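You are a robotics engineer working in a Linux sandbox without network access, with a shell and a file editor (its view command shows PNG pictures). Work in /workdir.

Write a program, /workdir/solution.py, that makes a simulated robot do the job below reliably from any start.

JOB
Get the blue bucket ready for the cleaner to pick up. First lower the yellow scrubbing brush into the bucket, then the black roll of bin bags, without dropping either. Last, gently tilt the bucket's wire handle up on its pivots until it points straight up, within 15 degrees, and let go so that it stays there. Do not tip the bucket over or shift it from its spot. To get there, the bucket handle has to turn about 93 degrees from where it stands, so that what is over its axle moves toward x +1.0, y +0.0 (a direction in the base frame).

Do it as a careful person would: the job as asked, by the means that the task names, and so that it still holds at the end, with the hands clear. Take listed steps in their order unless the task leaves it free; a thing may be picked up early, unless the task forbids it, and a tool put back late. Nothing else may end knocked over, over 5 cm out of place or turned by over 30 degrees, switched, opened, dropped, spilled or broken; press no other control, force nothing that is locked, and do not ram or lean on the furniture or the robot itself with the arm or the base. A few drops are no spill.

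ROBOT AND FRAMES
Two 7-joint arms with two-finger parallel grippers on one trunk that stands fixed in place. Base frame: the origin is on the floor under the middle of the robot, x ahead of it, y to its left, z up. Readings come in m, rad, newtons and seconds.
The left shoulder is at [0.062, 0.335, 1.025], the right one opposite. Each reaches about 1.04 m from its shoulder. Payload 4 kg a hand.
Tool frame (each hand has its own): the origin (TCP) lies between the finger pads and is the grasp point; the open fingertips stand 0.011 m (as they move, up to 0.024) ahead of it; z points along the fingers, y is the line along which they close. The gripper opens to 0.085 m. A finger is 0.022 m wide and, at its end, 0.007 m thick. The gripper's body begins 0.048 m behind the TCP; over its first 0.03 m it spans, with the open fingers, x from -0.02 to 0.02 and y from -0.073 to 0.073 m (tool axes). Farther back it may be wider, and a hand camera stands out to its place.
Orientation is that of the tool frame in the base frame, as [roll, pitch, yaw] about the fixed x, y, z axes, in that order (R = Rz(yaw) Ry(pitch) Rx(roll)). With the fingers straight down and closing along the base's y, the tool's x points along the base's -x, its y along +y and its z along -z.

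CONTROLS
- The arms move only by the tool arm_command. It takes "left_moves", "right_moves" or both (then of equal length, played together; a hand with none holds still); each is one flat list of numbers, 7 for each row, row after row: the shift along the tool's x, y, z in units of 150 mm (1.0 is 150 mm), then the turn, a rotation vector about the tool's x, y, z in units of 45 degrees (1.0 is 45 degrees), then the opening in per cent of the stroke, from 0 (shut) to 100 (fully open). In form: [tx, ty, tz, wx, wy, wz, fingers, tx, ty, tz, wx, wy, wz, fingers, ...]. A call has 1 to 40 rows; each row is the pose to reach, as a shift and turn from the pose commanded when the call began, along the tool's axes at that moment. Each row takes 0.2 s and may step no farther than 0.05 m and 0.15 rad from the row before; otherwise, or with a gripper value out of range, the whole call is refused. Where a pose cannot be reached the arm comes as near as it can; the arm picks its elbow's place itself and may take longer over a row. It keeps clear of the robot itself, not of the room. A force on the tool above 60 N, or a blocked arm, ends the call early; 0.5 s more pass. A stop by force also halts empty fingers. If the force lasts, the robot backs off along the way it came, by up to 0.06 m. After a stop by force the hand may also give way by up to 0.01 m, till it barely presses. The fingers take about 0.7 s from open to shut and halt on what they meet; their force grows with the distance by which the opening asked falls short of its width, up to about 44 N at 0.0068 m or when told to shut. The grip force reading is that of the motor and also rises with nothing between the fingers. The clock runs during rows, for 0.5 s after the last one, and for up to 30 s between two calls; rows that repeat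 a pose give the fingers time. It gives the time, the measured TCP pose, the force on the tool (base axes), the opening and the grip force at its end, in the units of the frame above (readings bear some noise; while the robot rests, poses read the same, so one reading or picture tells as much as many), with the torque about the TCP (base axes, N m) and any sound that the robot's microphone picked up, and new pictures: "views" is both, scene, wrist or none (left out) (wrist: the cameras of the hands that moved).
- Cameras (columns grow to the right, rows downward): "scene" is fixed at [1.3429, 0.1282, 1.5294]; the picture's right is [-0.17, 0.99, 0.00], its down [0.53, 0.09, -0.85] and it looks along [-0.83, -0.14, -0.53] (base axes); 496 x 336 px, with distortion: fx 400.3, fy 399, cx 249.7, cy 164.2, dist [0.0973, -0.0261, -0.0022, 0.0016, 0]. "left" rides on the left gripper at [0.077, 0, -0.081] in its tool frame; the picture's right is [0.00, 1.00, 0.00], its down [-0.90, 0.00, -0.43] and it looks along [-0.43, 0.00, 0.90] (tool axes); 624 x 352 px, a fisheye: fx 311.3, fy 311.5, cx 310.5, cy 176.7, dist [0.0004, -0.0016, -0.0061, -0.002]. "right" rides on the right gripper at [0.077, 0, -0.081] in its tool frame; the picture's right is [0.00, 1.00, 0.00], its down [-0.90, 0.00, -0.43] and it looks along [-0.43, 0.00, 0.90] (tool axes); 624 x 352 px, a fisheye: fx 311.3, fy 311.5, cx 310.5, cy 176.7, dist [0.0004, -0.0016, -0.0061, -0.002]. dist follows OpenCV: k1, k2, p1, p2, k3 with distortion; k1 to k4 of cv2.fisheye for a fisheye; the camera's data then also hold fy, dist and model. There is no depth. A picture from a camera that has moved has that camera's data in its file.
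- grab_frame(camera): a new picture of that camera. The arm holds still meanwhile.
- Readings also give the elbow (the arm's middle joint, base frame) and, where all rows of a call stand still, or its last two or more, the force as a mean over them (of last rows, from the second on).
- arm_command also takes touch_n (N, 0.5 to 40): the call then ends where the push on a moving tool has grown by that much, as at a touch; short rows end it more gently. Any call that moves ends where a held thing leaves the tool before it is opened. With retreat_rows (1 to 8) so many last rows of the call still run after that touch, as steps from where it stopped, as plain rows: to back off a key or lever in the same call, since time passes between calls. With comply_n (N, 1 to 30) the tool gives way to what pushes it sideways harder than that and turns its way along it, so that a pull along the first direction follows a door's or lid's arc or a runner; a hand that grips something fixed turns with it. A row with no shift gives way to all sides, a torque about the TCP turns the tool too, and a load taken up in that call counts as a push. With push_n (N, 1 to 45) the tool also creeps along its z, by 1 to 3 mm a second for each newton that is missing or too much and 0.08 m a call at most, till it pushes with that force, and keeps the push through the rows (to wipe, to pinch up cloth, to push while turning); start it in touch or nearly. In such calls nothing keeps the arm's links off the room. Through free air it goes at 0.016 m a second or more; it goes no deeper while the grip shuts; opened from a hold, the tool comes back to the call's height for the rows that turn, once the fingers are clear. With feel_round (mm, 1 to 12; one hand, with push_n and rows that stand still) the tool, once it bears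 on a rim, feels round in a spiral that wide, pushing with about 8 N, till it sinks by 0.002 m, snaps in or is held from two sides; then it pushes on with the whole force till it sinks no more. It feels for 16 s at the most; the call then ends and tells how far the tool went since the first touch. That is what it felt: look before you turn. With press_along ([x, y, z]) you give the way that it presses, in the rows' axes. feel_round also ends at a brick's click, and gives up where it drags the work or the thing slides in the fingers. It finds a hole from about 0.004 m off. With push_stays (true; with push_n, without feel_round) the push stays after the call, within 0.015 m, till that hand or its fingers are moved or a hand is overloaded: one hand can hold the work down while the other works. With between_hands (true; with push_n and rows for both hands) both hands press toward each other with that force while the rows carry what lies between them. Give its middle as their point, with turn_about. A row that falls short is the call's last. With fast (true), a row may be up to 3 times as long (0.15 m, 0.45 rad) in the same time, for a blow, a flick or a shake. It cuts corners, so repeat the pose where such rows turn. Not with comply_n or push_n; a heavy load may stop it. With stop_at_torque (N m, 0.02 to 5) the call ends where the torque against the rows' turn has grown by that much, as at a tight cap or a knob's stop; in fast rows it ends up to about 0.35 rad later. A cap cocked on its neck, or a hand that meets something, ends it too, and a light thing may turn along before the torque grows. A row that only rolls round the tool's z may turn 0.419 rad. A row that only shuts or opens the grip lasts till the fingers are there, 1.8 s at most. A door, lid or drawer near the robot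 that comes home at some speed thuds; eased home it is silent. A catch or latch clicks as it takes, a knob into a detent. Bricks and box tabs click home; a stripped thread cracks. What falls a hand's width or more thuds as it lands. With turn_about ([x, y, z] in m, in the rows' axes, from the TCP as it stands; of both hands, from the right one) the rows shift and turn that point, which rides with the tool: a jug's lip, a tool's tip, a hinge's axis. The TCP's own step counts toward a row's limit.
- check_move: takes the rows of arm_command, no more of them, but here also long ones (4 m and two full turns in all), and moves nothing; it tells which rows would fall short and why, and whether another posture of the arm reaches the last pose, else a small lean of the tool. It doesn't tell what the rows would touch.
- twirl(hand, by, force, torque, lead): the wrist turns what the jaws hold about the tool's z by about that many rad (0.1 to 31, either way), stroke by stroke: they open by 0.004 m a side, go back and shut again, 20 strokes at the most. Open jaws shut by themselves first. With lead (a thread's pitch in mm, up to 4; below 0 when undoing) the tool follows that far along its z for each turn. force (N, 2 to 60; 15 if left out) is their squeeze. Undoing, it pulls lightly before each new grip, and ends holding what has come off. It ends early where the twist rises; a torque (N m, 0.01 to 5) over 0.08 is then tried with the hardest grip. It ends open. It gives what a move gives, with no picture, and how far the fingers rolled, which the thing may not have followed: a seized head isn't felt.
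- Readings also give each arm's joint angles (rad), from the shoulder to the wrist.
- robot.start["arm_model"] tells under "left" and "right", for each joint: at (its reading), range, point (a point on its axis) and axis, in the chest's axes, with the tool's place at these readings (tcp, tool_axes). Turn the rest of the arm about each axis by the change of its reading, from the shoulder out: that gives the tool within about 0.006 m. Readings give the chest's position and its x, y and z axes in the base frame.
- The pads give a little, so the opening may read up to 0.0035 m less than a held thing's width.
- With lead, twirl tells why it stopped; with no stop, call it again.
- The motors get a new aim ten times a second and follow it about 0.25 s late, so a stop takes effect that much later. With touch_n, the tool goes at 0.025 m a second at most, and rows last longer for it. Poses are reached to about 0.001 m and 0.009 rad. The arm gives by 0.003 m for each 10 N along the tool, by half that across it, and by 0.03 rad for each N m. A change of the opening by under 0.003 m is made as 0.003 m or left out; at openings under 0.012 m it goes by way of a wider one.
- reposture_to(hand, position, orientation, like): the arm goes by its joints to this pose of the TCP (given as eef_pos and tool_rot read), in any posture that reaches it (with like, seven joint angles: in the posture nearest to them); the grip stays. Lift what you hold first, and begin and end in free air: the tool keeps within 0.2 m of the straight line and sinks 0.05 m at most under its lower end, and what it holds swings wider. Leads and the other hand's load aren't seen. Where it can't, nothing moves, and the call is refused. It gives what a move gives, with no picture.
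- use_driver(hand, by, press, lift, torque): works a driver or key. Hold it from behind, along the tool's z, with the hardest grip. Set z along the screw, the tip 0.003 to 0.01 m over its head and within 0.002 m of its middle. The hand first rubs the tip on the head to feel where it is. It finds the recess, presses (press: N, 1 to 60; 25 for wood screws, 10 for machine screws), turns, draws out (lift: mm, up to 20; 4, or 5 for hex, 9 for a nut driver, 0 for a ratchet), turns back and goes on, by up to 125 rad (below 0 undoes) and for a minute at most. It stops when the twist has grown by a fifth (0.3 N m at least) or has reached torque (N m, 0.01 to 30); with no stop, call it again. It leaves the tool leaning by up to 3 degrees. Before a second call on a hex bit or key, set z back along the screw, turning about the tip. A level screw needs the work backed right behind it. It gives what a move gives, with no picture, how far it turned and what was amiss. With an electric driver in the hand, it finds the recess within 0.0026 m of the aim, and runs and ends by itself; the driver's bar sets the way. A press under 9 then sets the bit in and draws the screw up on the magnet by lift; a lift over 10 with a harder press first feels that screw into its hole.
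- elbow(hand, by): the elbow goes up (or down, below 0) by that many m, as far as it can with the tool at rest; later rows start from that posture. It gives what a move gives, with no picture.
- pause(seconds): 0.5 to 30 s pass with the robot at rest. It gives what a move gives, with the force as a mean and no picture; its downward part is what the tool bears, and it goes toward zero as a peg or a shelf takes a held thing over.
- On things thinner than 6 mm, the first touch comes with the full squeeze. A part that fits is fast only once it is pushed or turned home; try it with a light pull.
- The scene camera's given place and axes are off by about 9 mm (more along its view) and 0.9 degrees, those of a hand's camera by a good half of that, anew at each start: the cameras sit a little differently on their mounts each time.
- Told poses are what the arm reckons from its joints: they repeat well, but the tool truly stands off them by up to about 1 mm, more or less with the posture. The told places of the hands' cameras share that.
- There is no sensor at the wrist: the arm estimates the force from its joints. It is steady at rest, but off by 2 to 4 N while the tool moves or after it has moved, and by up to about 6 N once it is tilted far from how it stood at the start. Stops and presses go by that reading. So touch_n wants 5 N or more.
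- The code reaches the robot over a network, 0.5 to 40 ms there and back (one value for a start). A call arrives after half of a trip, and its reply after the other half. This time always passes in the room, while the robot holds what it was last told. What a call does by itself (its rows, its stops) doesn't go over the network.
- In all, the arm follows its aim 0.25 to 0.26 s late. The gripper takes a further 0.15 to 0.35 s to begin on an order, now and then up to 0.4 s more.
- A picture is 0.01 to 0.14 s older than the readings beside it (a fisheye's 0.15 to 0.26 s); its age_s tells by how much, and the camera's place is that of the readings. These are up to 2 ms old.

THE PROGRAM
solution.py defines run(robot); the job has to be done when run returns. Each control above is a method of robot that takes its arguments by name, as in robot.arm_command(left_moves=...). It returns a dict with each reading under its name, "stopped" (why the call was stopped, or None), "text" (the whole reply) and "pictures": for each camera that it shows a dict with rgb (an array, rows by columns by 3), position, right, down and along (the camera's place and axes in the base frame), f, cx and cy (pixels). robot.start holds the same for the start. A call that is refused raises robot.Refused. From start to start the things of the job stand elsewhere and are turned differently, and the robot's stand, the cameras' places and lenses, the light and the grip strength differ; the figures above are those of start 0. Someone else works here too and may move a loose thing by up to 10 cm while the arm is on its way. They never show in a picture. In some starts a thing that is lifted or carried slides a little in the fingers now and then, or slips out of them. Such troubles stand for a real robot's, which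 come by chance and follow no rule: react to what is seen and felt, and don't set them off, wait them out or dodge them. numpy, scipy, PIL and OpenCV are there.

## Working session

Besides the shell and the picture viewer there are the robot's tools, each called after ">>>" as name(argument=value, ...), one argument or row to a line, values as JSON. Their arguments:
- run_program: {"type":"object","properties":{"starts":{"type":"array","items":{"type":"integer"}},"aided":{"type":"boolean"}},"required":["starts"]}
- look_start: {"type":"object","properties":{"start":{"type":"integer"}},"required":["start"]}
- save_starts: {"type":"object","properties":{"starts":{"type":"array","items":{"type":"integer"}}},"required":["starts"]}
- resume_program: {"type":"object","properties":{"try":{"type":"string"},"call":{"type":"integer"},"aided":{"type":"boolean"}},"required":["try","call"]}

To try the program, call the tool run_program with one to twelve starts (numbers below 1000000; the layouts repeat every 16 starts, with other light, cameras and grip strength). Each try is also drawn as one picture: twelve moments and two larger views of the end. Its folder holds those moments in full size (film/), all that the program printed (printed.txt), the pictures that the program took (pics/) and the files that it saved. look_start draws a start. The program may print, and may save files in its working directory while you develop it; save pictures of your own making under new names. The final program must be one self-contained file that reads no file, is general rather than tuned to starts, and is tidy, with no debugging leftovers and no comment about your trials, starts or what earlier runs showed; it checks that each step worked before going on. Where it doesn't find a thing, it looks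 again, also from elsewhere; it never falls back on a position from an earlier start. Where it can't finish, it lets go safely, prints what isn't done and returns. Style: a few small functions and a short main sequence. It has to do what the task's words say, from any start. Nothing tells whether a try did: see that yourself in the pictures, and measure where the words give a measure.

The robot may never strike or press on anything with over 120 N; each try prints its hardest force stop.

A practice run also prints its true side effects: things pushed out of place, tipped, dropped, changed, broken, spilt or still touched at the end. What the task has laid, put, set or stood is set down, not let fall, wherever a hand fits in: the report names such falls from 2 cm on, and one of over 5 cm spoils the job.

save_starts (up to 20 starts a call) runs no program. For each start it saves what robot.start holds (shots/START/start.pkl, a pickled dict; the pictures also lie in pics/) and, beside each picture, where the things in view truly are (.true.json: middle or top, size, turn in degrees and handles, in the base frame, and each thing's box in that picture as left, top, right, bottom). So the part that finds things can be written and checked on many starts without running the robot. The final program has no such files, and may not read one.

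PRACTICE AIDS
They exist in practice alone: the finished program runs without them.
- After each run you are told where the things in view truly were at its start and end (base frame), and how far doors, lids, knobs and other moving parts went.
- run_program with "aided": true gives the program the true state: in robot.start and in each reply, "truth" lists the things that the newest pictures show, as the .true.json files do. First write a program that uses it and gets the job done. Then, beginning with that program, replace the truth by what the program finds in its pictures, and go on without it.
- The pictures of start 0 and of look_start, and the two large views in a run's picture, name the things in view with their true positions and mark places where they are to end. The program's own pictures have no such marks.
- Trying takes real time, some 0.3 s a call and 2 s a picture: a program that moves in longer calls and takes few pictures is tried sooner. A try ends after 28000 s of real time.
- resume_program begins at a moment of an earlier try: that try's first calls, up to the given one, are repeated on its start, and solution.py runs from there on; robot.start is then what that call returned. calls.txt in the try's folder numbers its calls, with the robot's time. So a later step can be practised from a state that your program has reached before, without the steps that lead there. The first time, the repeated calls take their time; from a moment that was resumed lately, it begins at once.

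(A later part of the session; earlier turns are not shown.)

View /workdir/pics/m0.png

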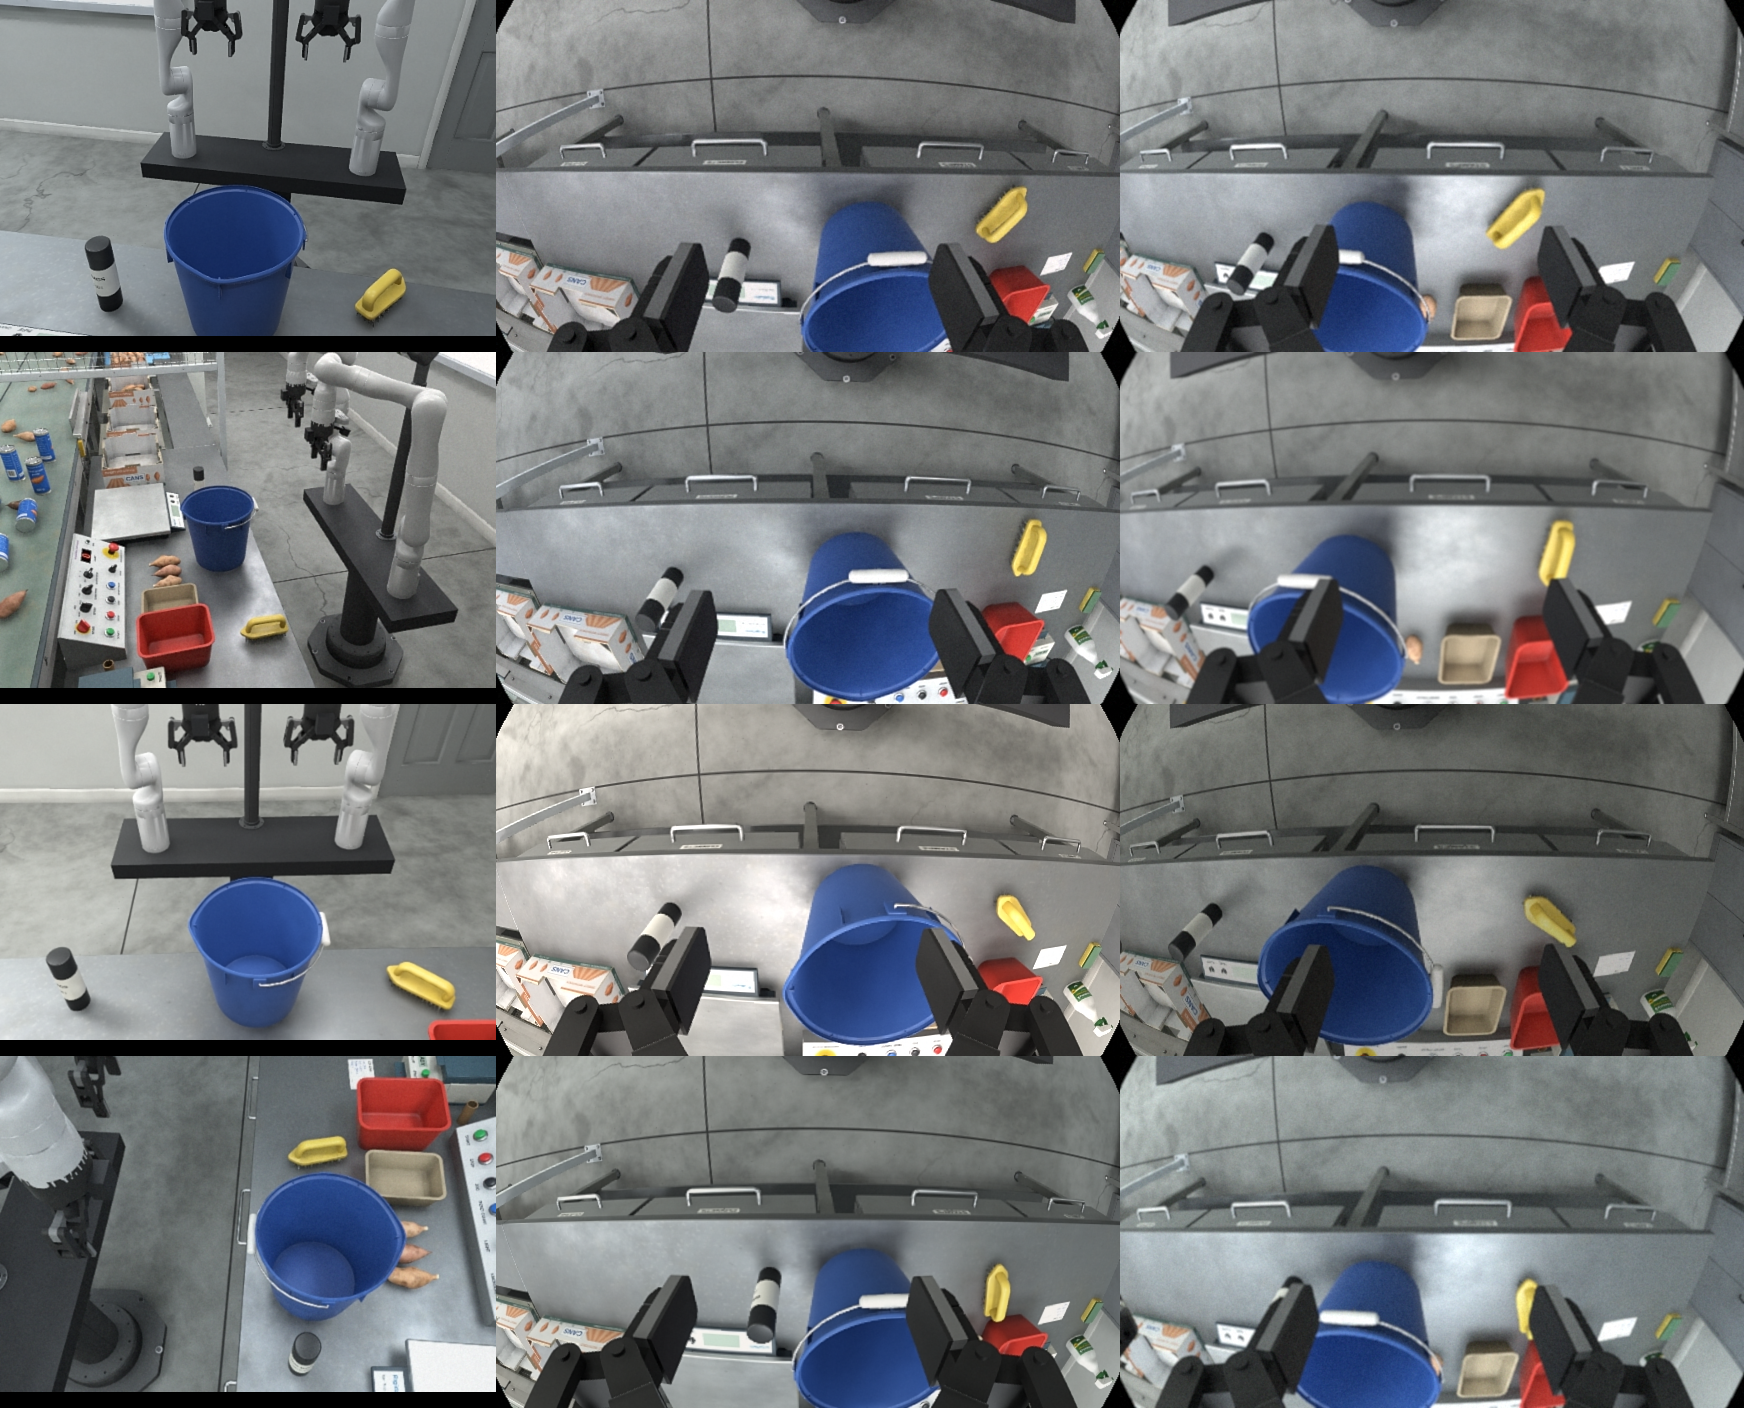

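View /workdir/pics/m1.png

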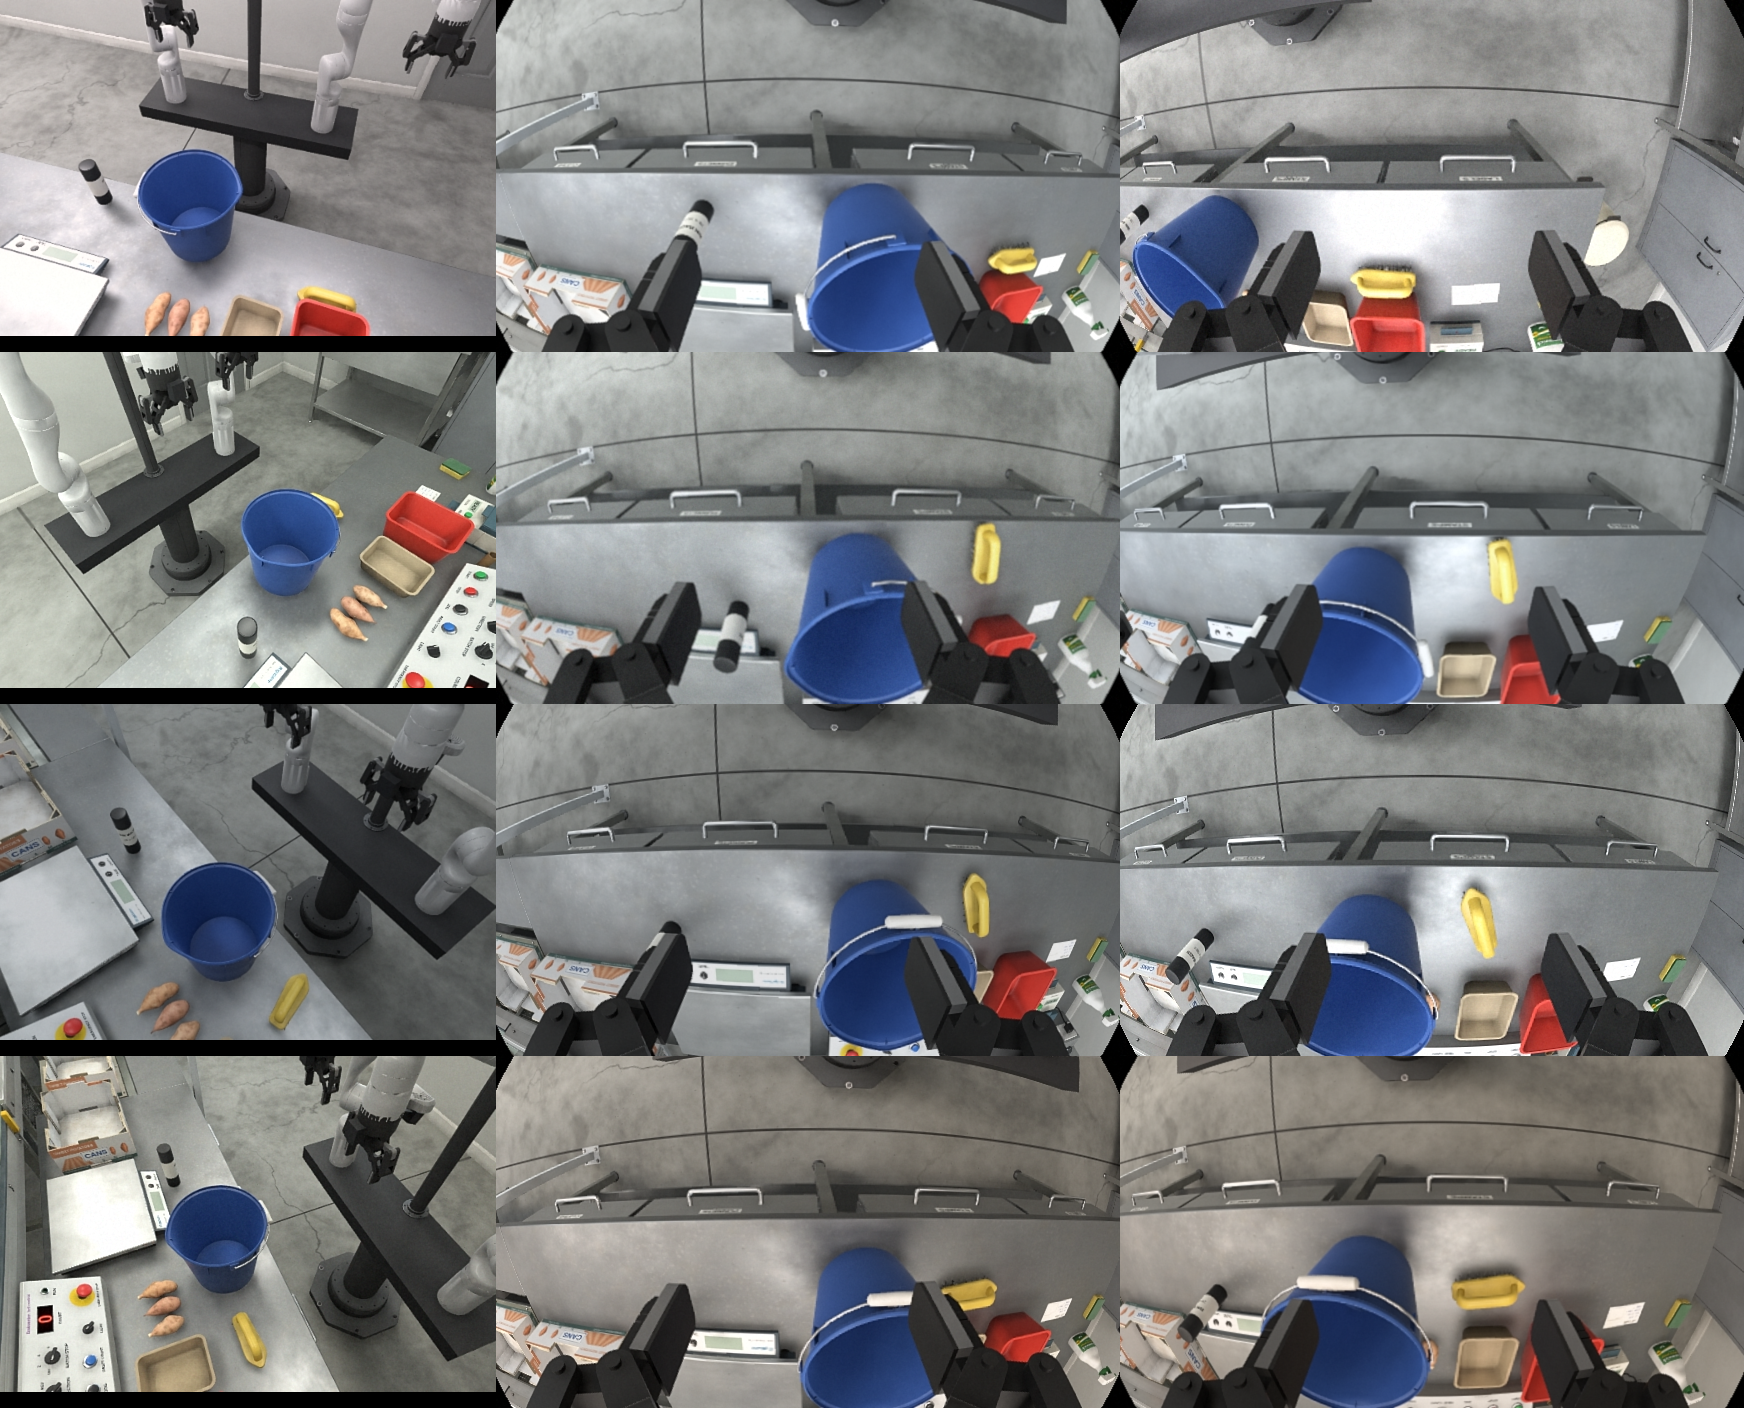

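View /workdir/pics/m2.png

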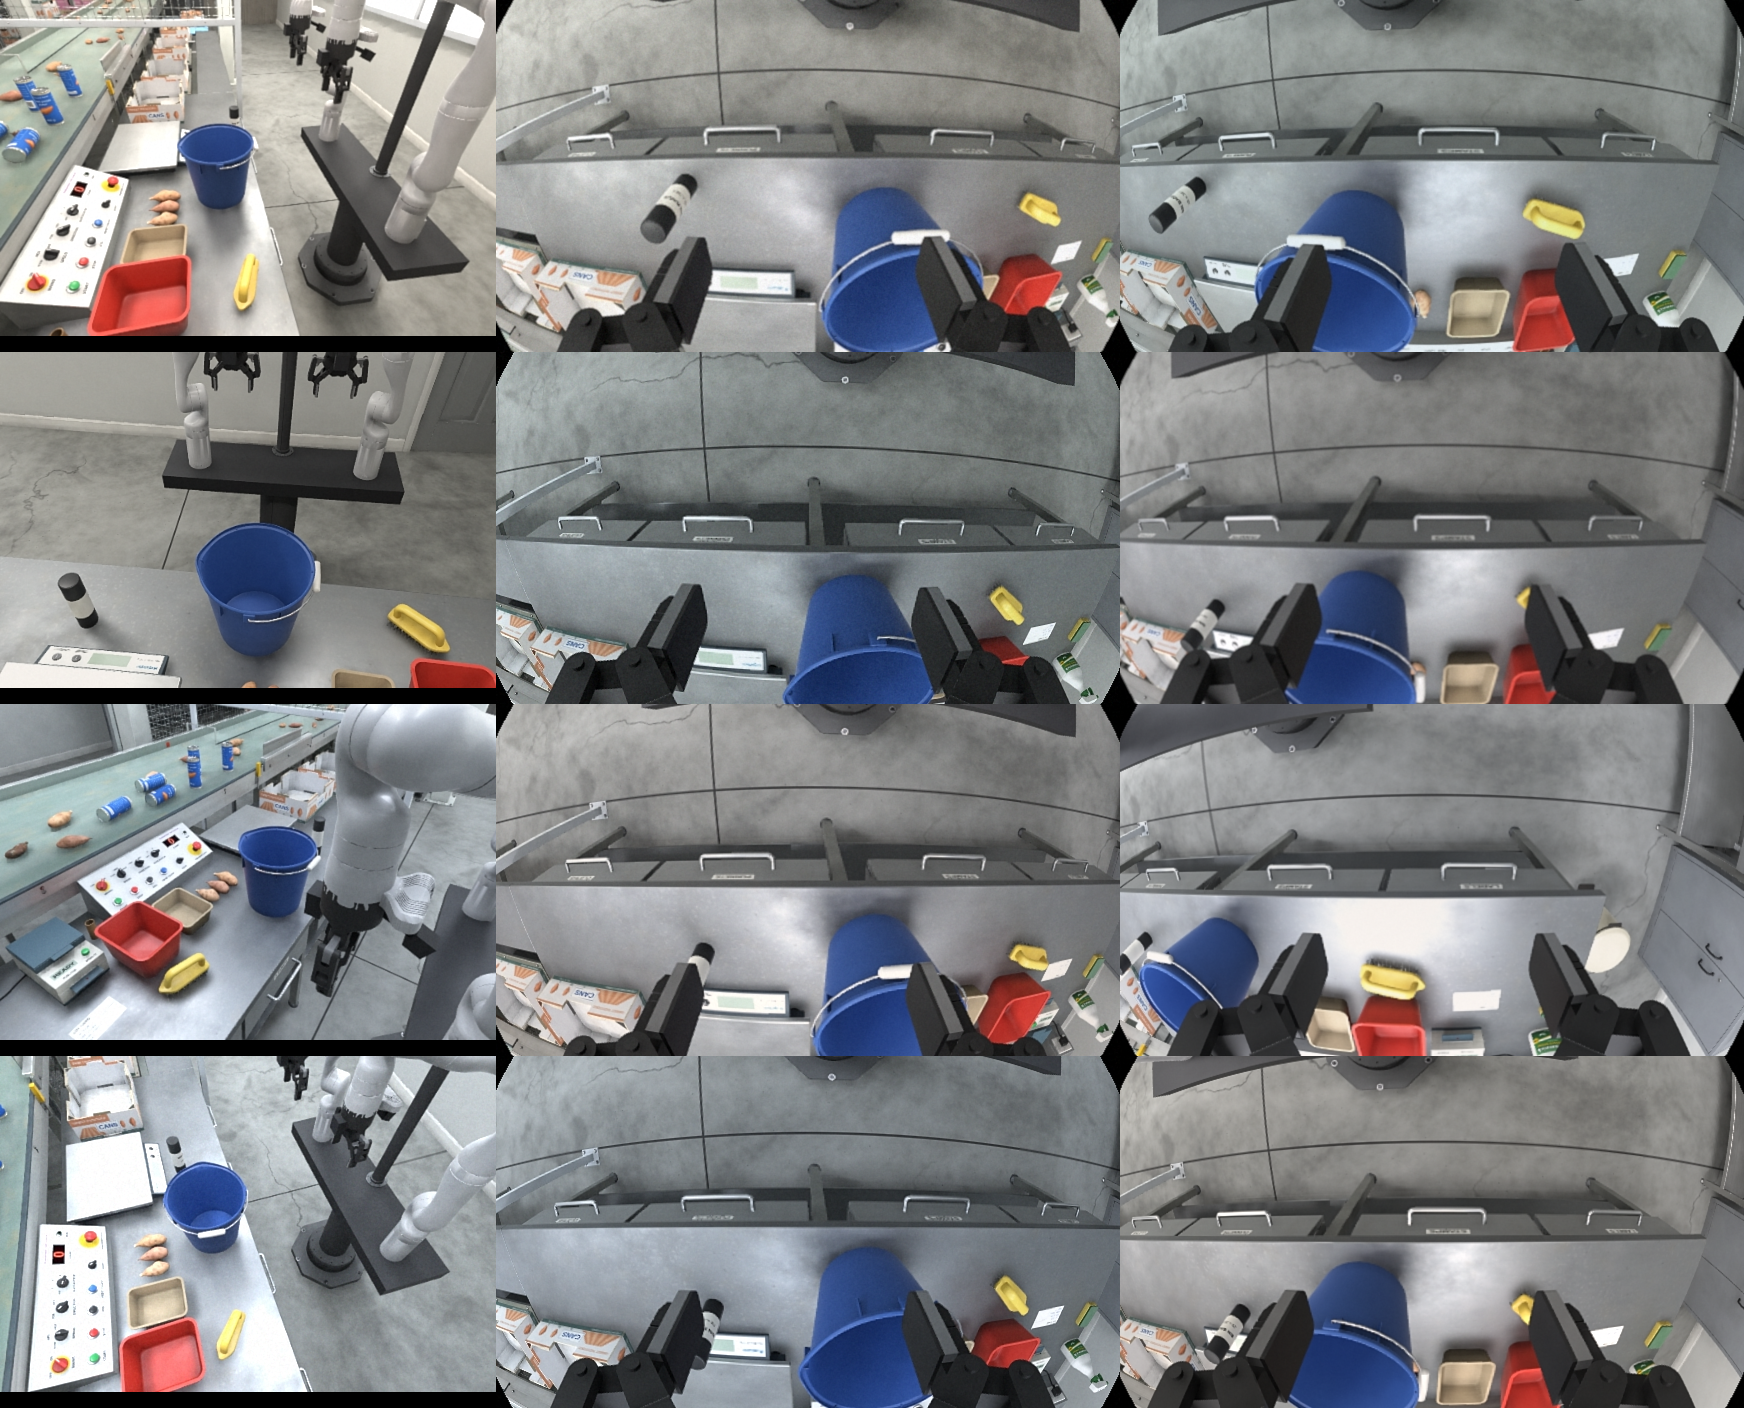

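View /workdir/pics/m3.png

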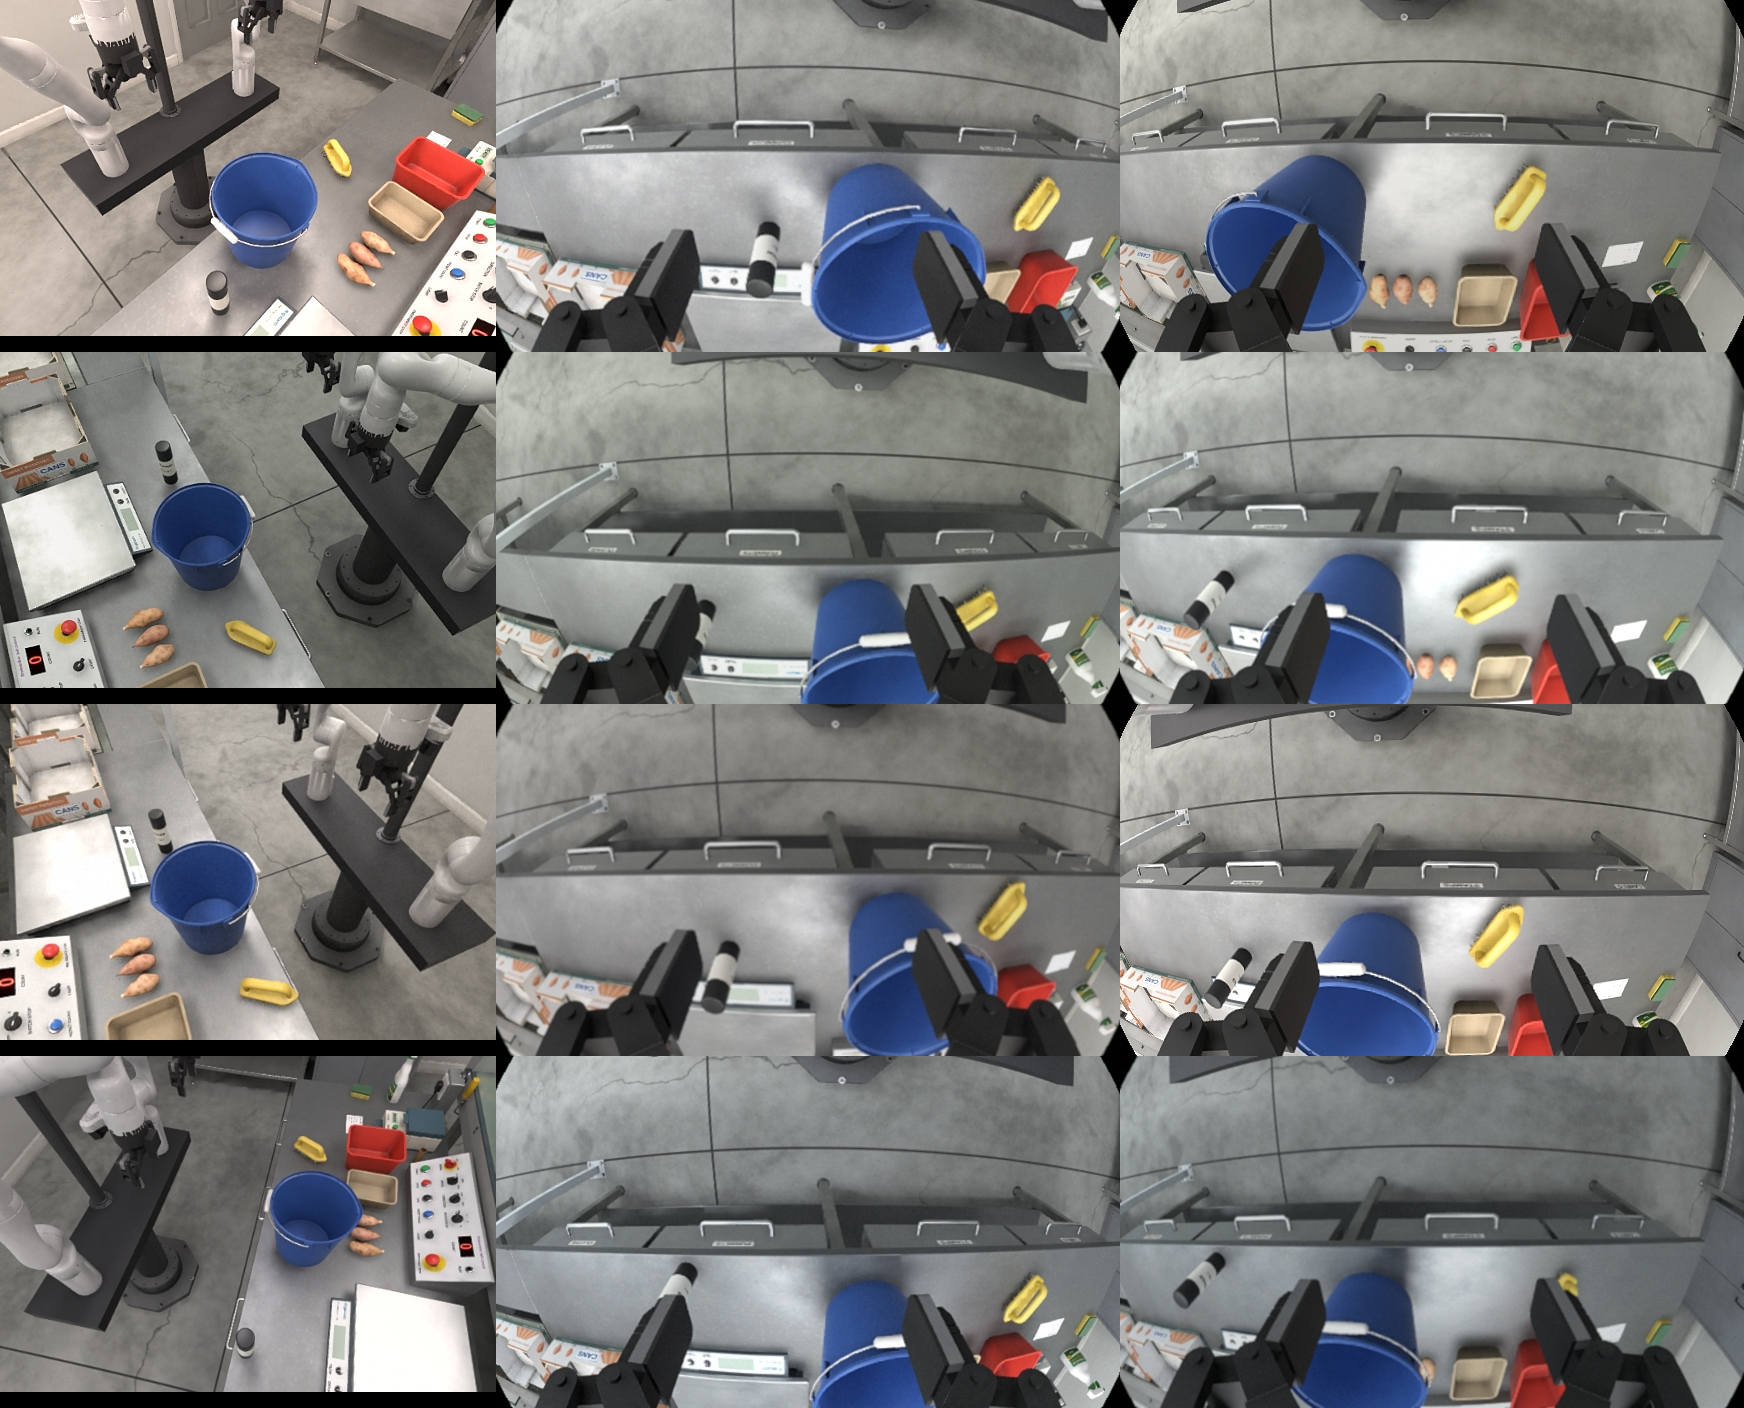

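```bash
cd /workdir; python3 - <<'E'
from PIL import Image
def crop(s,c,b,z): 
    p=Image.open(f'shots/{s}/pics/000_{c}.png').crop(b); return p.resize((p.width*z,p.height*z),Image.BICUBIC)
im=Image.new('RGB',(1700,1300))
im.paste(crop(2,'scene',(170,160,350,336),4),(0,0))
im.paste(crop(2,'scene',(370,240,480,320),5),(720,0))
im.paste(crop(0,'scene',(340,255,420,330),5),(1280,0))
im.paste(crop(2,'right',(280,150,480,350),3),(0,704))
im.paste(crop(1,'right',(280,170,480,350),3),(600,704))
im.paste(crop(0,'scene',(70,225,140,320),5),(1280,400))
im.paste(crop(1,'scene',(230,250,300,300),6),(720,400))
im.paste(crop(10,'left',(225,240,325,310),5),(1200,900))
im.save('pics/z.png')
E
```

```text
(no output)
```

View /workdir/pics/z.png

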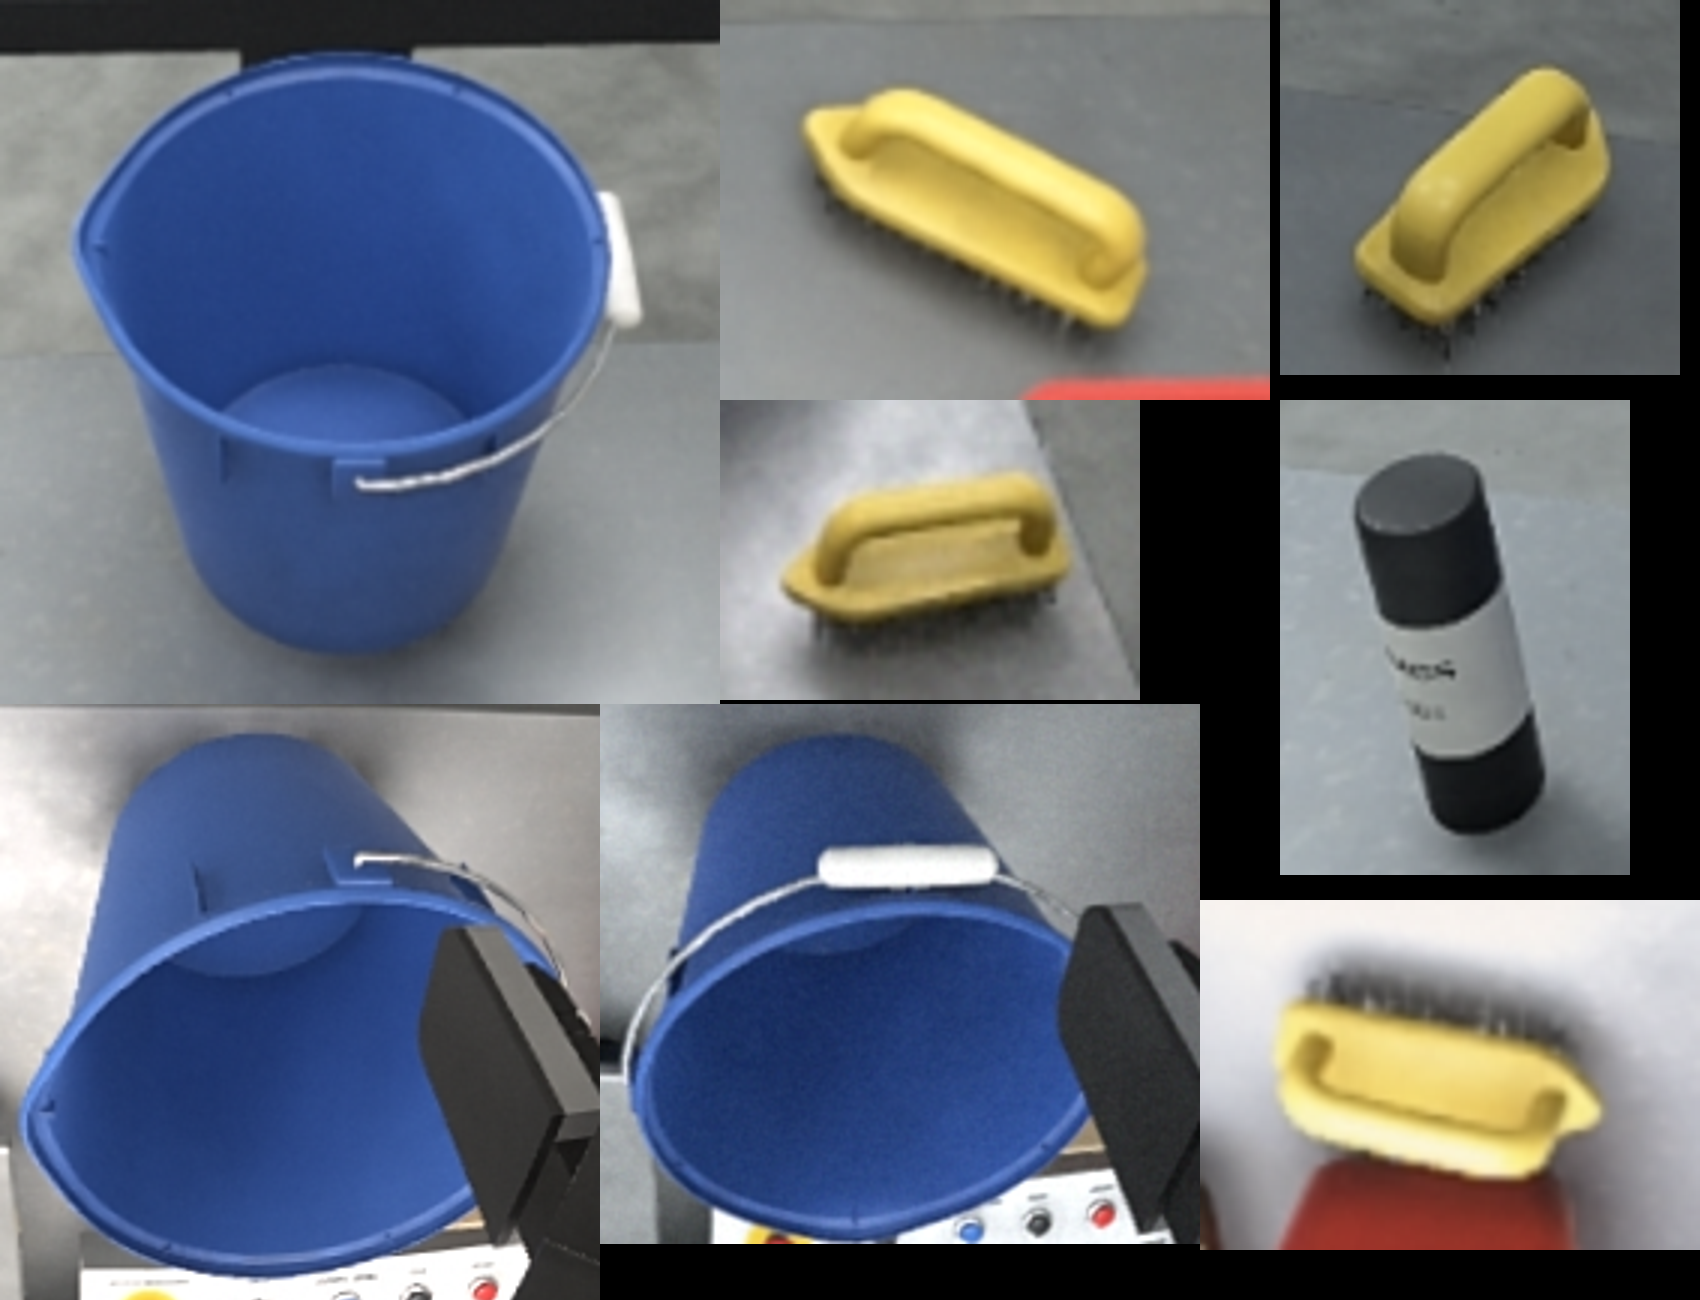

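```bash
cd /workdir; mkdir -p dev; cat > solution.py <<'E'
import numpy as np, pickle
from scipy.spatial.transform import Rotation as Rot

class Arm:
    def __init__(s, robot, side):
        s.robot, s.side, s.r = robot, side, robot.start
        s.grip = 100
    @property
    def p(s): return np.array(s.r[s.side+'_eef_pos'])
    @property
    def R(s): return Rot.from_euler('xyz', s.r[s.side+'_tool_rot']).as_matrix()
    def rows(s, p, R, step=0.04, turn=0.12):
        d = s.R.T@(np.array(p)-s.p); w = Rot.from_matrix(s.R.T@R).as_rotvec()
        n = int(max(1, np.ceil(np.linalg.norm(d)/step), np.ceil(np.linalg.norm(w)/turn)))
        return [float(x) for i in range(1,n+1) for x in [*(d*i/n/0.15), *(w*i/n/(np.pi/4)), s.grip]]
    def go(s, p, R, **k):
        s.r = s.robot.arm_command(**{s.side+'_moves': s.rows(p,R)}, **k)
        print(s.side, 'err', np.round(s.p-p,4), np.round(Rot.from_matrix(s.R.T@R).magnitude(),4), s.r['stopped'], s.r[s.side+'_joint angles'], s.r['t'])
        return s.r
def down(yaw):
    c,s=np.cos(yaw),np.sin(yaw)
    return np.array([[c,s,0],[s,-c,0],[0,0,-1.]])
def run(robot):
    T={t['name']:t for t in robot.start['truth']}
    print(T)
    L=Arm(robot,'left'); Rr=Arm(robot,'right')
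    b=np.array(T['bucket']['centre'])
    r=robot.check_move(left_moves=L.rows([0.6,0.4,1.2],down(np.pi-0.01)))
    print(r)
    r=robot.check_move(left_moves=L.rows([0.6,0.4,1.2],down(2.5)))
    print(r)
    Rr.go([0.4,-0.4,1.22],down(np.pi/2))
    r=L.go([b[0],b[1],1.2],down(-np.pi/2),views='both'); print(r['text']); print([k for k in r])
    L.go([b[0],b[1],1.2],down(0),views='both')
    L.go([b[0],b[1],1.1],down(0),views='both')
    h=T['scrubbing brush']['handles'][0]
    L.go([h[0],h[1],1.1],down(0),views='both')
    L.go([h[0],h[1],0.92],down(0),views='both')
    r=robot.grab_frame(camera='left'); print(r['text'], [k for k in r])
    h=T['banded roll of bin bags']['centre']
    Rr.go([h[0],h[1],1.1],down(0),views='both')
    Rr.go([h[0],h[1],0.98],down(0),views='both')
    Rr.go([h[0],h[1],1.2],down(0))
    Rr.go([b[0],b[1],1.2],down(0),views='both')
    Rr.go([b[0],b[1],1.2],down(np.pi/2),views='both')
E
```

```text
(no output)
```

>>> run_program(
  starts=[2],
  aided=true,
)

```text
start 2: the program ran to its end; ended at 25 s after 14 calls; force stops 0; side effects: none; picture: runs/002_start2/film.png
truly, at the start (base frame, m): scrubbing brush middle [0.638, 0.387, 0.762], turned -128.0 degrees; bucket middle [0.623, -0.015, 0.852], turned 179.0 degrees; banded roll of bin bags middle [0.642, -0.448, 0.815], turned 34.0 degrees; bucket handle middle [0.625, 0.118, 0.958], turned to 93.0 degrees (shut 93.0, open -93.0)
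truly, at the end (base frame, m): scrubbing brush middle [0.638, 0.387, 0.762], turned -128.0 degrees; bucket middle [0.623, -0.015, 0.852], turned 179.0 degrees; banded roll of bin bags middle [0.642, -0.448, 0.815], turned 34.0 degrees; bucket handle middle [0.625, 0.118, 0.958], turned to 93.0 degrees (shut 93.0, open -93.0); red cull tub middle [0.895, 0.42, 0.78], turned -90.0 degrees; pulp punnet middle [0.9, 0.23, 0.752], turned -92.0 degrees; lot card middle [0.825, 0.65, 0.72], turned -88.0 degrees; sweet potato middle [0.9, 0.089, 0.742], turned 6.0 degrees
truly, parts that move: bucket handle turns from 93 (shut) to -93 (open) degrees: 93 at the start, 93 to 93 on the way, 93 at the end; stamp drawer slides from 0 (shut) to 380 (open) mm: 0 at the start, 0 to 0 on the way, 0 at the end; label drawer slides from 0 (shut) to 380 (open) mm: 0 at the start, 0 to 0 on the way, 0 at the end; tare key slides from 0 (shut) to 2 (open) mm: -0 at the start, -0 to -0 on the way, -0 at the end; scale power key slides from 0 (shut) to 2 (open) mm: -0 at the start, -0 to -0 on the way, -0 at the end
.815] 3.4
left err [-0.1156  0.0609  0.0099] 0.6729 None [0.606, 0.625, 0.171, 0.436, -0.117, 2.056, 1.719] 8.1
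t: 8.1
left_eef_pos: [0.5074, 0.0459, 1.2099]
left_tool_rot: [-3.112, 0.002, -2.243]
left_contact_force: [1.0, -1.9, -0.7]
left_torque: [0.26, 0.16, -0.05]
left_opening: 0.0851
left_finger_force: 0.0
left_joint angles: [0.606, 0.625, 0.171, 0.436, -0.117, 2.056, 1.719]
left_elbow: [0.266, 0.194, 1.3652]
left hand out of reach, approached as far as the arm can: row 9 (row 9: joint 6 at its end (1 is at the shoulder); short by 0.023 m and 0.105 rad)
right_eef_pos: [0.3997, -0.3999, 1.2206]
right_tool_rot: [3.138, 0.002, 1.571]
right_contact_force: [0.4, -0.1, -0.3]
right_torque: [0.16, 0.1, 0.14]
right_opening: 0.0851
right_finger_force: 0.1
right_joint angles: [0.079, 0.098, 0.335, 1.197, -0.033, 1.847, 1.817]
right_elbow: [0.1039, -0.332, 1.443]
left joints allow a turn about the tool's z of: [1.396, -4.712]
chest position: [-0.0001, -0.0001, 1.0246]
chest axes: [[1.0, 0.0, 0.0], [0.0, 1.0, 0.0], [0.0, 0.0, 1.0]]
['stopped', 'text', 't', 'left_eef_pos', 'left_tool_rot', 'left_contact_force', 'left_torque', 'left_opening', 'left_finger_force', 'left_joint angles', 'left_elbow', 'left hand out of reach, approached as far as the arm can', 'right_eef_pos', 'right_tool_rot', 'right_contact_force', 'right_torque', 'right_opening', 'right_finger_force', 'right_joint angles', 'right_elbow', "left joints allow a turn about the tool's z of", 'chest position', 'chest axes', 'truth', 'pictures']
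left err [-0.1102  0.0584  0.0073] 2.1211 None [0.56, 0.639, 0.002, 0.419, -0.007, 2.049, 1.56] 9.2
left err [-0.0659  0.0347  0.0614] 1.2371 None [0.564, 0.81, 0.019, 0.241, -0.003, 2.063, 0.684] 11.3
left err [ 0.0007  0.     -0.0003] 0.0057 None [-0.047, 0.731, 0.216, 0.613, -0.152, 1.803, 0.175] 14.2
left err [-0.0004 -0.0003  0.0005] 0.0062 None [-0.019, 0.757, 0.192, 1.145, -0.143, 1.248, 0.208] 15.8
taken ['stopped', 'text', 'taken', 'truth', 'pictures']
right err [ 0.0001  0.0014 -0.0011] 0.0029 None [-0.038, 0.777, 0.578, 0.574, -0.41, 1.857, 0.356] 19.1
right err [-0.0006 -0.0002  0.0009] 0.005 None [0.051, 0.771, 0.59, 1.0, -0.4, 1.471, 0.443] 20.2
right err [-0.0003  0.     -0.0595] 0.0057 None [-0.175, 0.838, 0.19, 0.258, -0.157, 2.047, 0.227] 22.2
right err [ 0.0095 -0.2556 -0.0369] 0.0118 None [0.099, 0.773, -0.003, 0.311, 0.002, 2.046, -0.099] 24.1
right err [ 0.0066 -0.2282 -0.0357] 1.4018 None [0.145, 0.778, -0.021, 0.297, 0.014, 2.053, 0.017] 25.0
```

```bash
cd /workdir; ls -R runs/002_start2 | head -80; head -30 runs/002_start2/printed.txt | cut -c1-1500; cat runs/002_start2/calls.txt | cut -c1-200
```

```text
runs/002_start2:
calls.txt
film
film.png
pics
printed.txt
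solution.py

runs/002_start2/film:
00_0s.png
01_8s.png
02_9s.png
03_11s.png
04_14s.png
05_16s.png
06_16s.png
07_19s.png
08_20s.png
09_24s.png
10_25s.png
11_25s.png

runs/002_start2/pics:
000_left.json
000_left.png
000_right.json
000_right.png
000_scene.json
000_scene.png
004_left.json
004_left.png
004_scene.json
004_scene.png
005_left.json
005_left.png
005_scene.json
005_scene.png
006_left.json
006_left.png
006_scene.json
006_scene.png
007_left.json
007_left.png
007_scene.json
007_scene.png
008_left.json
008_left.png
008_scene.json
008_scene.png
009_left.json
009_left.png
010_right.json
010_right.png
010_scene.json
010_scene.png
011_right.json
011_right.png
011_scene.json
011_scene.png
013_right.json
013_right.png
013_scene.json
013_scene.png
014_right.json
014_right.png
014_scene.json
014_scene.png
{'scrubbing brush': {'name': 'scrubbing brush', 'centre': [0.638, 0.387, 0.762], 'size': [0.163, 0.063, 0.084], 'yaw': -128.0, 'tilt': 0, 'foot_top_z': [0.72, 0.804], 'handles': [[0.644, 0.394, 0.795]]}, 'bucket': {'name': 'bucket', 'centre': [0.623, -0.015, 0.852], 'size': [0.28, 0.276, 0.265], 'yaw': 179.0, 'tilt': 0, 'foot_top_z': [0.72, 0.985]}, 'banded roll of bin bags': {'name': 'banded roll of bin bags', 'centre': [0.642, -0.448, 0.815], 'size': [0.052, 0.052, 0.19], 'yaw': 34.0, 'tilt': 0, 'foot_top_z': [0.72, 0.91]}, 'bucket handle': {'name': 'bucket handle', 'centre': [0.625, 0.118, 0.958], 'handles': [[0.625, 0.131, 0.957]], 'moves': 'turns', 'axis': [-1.0, 0.01, 0.0], 'pivot': [0.623, -0.015, 0.965], 'now': 93.0, 'shut_open': [93.0, -93.0]}}
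{'stopped': None, 'text': 'left hand would fall short: row 10 (row 10: joint 6, 7 at its end (1 is at the shoulder); short by 0.034 m and 0.0 rad; no clear posture reaches the last pose from here; it does with the tool turned by [0.192, -0.192, 0.0] rad about the base axes)', 'left hand would fall short': 'row 10 (row 10: joint 6, 7 at its end (1 is at the shoulder); short by 0.034 m and 0.0 rad; no clear posture reaches the last pose from here; it does with the tool turned by [0.192, -0.192, 0.0] rad about the base axes)', 'truth': [{'name': 'scrubbing brush', 'centre': [0.638, 0.387, 0.762], 'size': [0.163, 0.063, 0.084], 'yaw': -128.0, 'tilt': 0, 'foot_top_z': [0.72, 0.804], 'handles': [[0.644, 0.394, 0.795]]}, {'name': 'bucket', 'centre': [0.623, -0.015, 0.852], 'size': [0.28, 0.276, 0.265], 'yaw': 179.0, 'tilt': 0, 'foot_top_z': [0.72, 0.985]}, {'name': 'banded roll of bin bags', 'centre': [0.642, -0.448, 0.815], 'size': [0.052, 0.052, 0.19], 'yaw': 34.0, 'tilt': 0, 'foot_top_z': [0.72, 0.91]}, {'name': 'bucket handle', 'centre': [0.625, 0.118, 0.958], 'handles': [[0.625, 0.131, 0.957]], 'moves': 'turns', 'axis': [-1.0, 0.01, 0.0], 'pivot': [0.623, -0.015, 0.965], 'now': 93.0, 'shut_open': [93.0, -93.0]}], 'pictures': {}}
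{'stopped': None, 'text': 'left hand would fall short: row 7, 8, 9, 10 (row 7: joint 6, 7 at its end (1 is at the shoulder); short by 0.013 m and 0.017 rad; no clear posture reaches the last pose from here; it does with the tool turned by [0.209, -0.157, 0.0] rad about the base axes)', 'left hand would fall short': 'row 7, 8, 9, 10 (row 7: joint 6, 7 at its end (1 is at the shoulder); short by 0.013 m and 0.017 rad; no clear posture reaches the last pose from here; it does with the tool turned by [0.209, -0.157, 0.0] rad about the base axes)', 'truth': [{'name': 'scrubbing brush', 'centre': [0.638, 0.387, 0.762], 'size': [0.163, 0.063, 0.084], 'yaw': -128.0, 'tilt': 0, 'foot_top_z': [0.72, 0.804], 'handles': [[0.644, 0.394, 0.795]]}, {'name': 'bucket', 'centre': [0.623, -0.015, 0.852], 'size': [0.28, 0.276, 0.265], 'yaw': 179.0, 'tilt': 0, 'foot_top_z': [0.72, 0.985]}, {'name': 'banded roll of bin bags', 'centre': [0.642, -0.448, 0.815], 'size': [0.052, 0.052, 0.19], 'yaw': 34.0, 'tilt': 0, 'foot_top_z': [0.72, 0.91]}, {'name': 'bucket handle', 'centre': [0.625, 0.118, 0.958], 'handles': [[0.625, 0.131, 0.957]], 'moves': 'turns', 'axis': [-1.0, 0.01, 0.0], 'pivot': [0.623, -0.015, 0.965], 'now': 93.0, 'shut_open': [93.0, -93.0]}], 'pictures': {}}
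right err [-0.0003 -0.0002  0.0005] 0.0052 None [0.077, 0.099, 0.337, 1.197, -0.035, 1.848, 1.815] 3.4
left err [-0.1156  0.0609  0.0099] 0.6729 None [0.606, 0.625, 0.171, 0.436, -0.117, 2.056, 1.719] 8.1
t: 8.1
left_eef_pos: [0.5074, 0.0459, 1.2099]
left_tool_rot: [-3.112, 0.002, -2.243]
left_contact_force: [1.0, -1.9, -0.7]
left_torque: [0.26, 0.16, -0.05]
left_opening: 0.0851
left_finger_force: 0.0
left_joint angles: [0.606, 0.625, 0.171, 0.436, -0.117, 2.056, 1.719]
left_elbow: [0.266, 0.194, 1.3652]
left hand out of reach, approached as far as the arm can: row 9 (row 9: joint 6 at its end (1 is at the shoulder); short by 0.023 m and 0.105 rad)
right_eef_pos: [0.3997, -0.3999, 1.2206]
right_tool_rot: [3.138, 0.002, 1.571]
right_contact_force: [0.4, -0.1, -0.3]
right_torque: [0.16, 0.1, 0.14]
right_opening: 0.0851
right_finger_force: 0.1
right_joint angles: [0.079, 0.098, 0.335, 1.197, -0.033, 1.847, 1.817]
right_elbow: [0.1039, -0.332, 1.443]
left joints allow a turn about the tool's z of: [1.396, -4.712]
chest position: [-0.0001, -0.0001, 1.0246]
chest axes: [[1.0, 0.0, 0.0], [0.0, 1.0, 0.0], [0.0, 0.0, 1.0]]
['stopped', 'text', 't', 'left_eef_pos', 'left_tool_rot', 'left_contact_force', 'left_torque', 'left_opening', 'left_finger_force', 'left_joint angles', 'left_elbow', 'left hand out of reach, approached as far as the arm can', 'right_eef_pos', 'right_tool_rot', 'right_contact_force', 'right_torque', 'right_opening', 'right_finger_force', 'right_joint angles', 'right_elbow', "left joints allow a turn about the tool's z of", 'chest position', 'chest axes', 'truth', 'pictures']
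left err [-0.1102  0.0584  0.0073] 2.1211 None [0.56, 0.639, 0.002, 0.419, -0.007, 2.049, 1.56] 9.2
left err [-0.0659  0.0347  0.0614] 1.2371 None [0.564, 0.81, 0.019, 0.241, -0.003, 2.063, 0.684] 11.3
left err [ 0.0007  0.     -0.0003] 0.0057 None [-0.047, 0.731, 0.216, 0.613, -0.152, 1.803, 0.175] 14.2
1 0.0 s check_move
2 0.0 s check_move
3 3.4 s arm_command
4 8.1 s arm_command
5 9.2 s arm_command
6 11.3 s arm_command
7 14.2 s arm_command
8 15.8 s arm_command
9 15.8 s grab_frame
10 19.1 s arm_command
11 20.2 s arm_command
12 22.2 s arm_command
13 24.1 s arm_command
14 25.0 s arm_command
```

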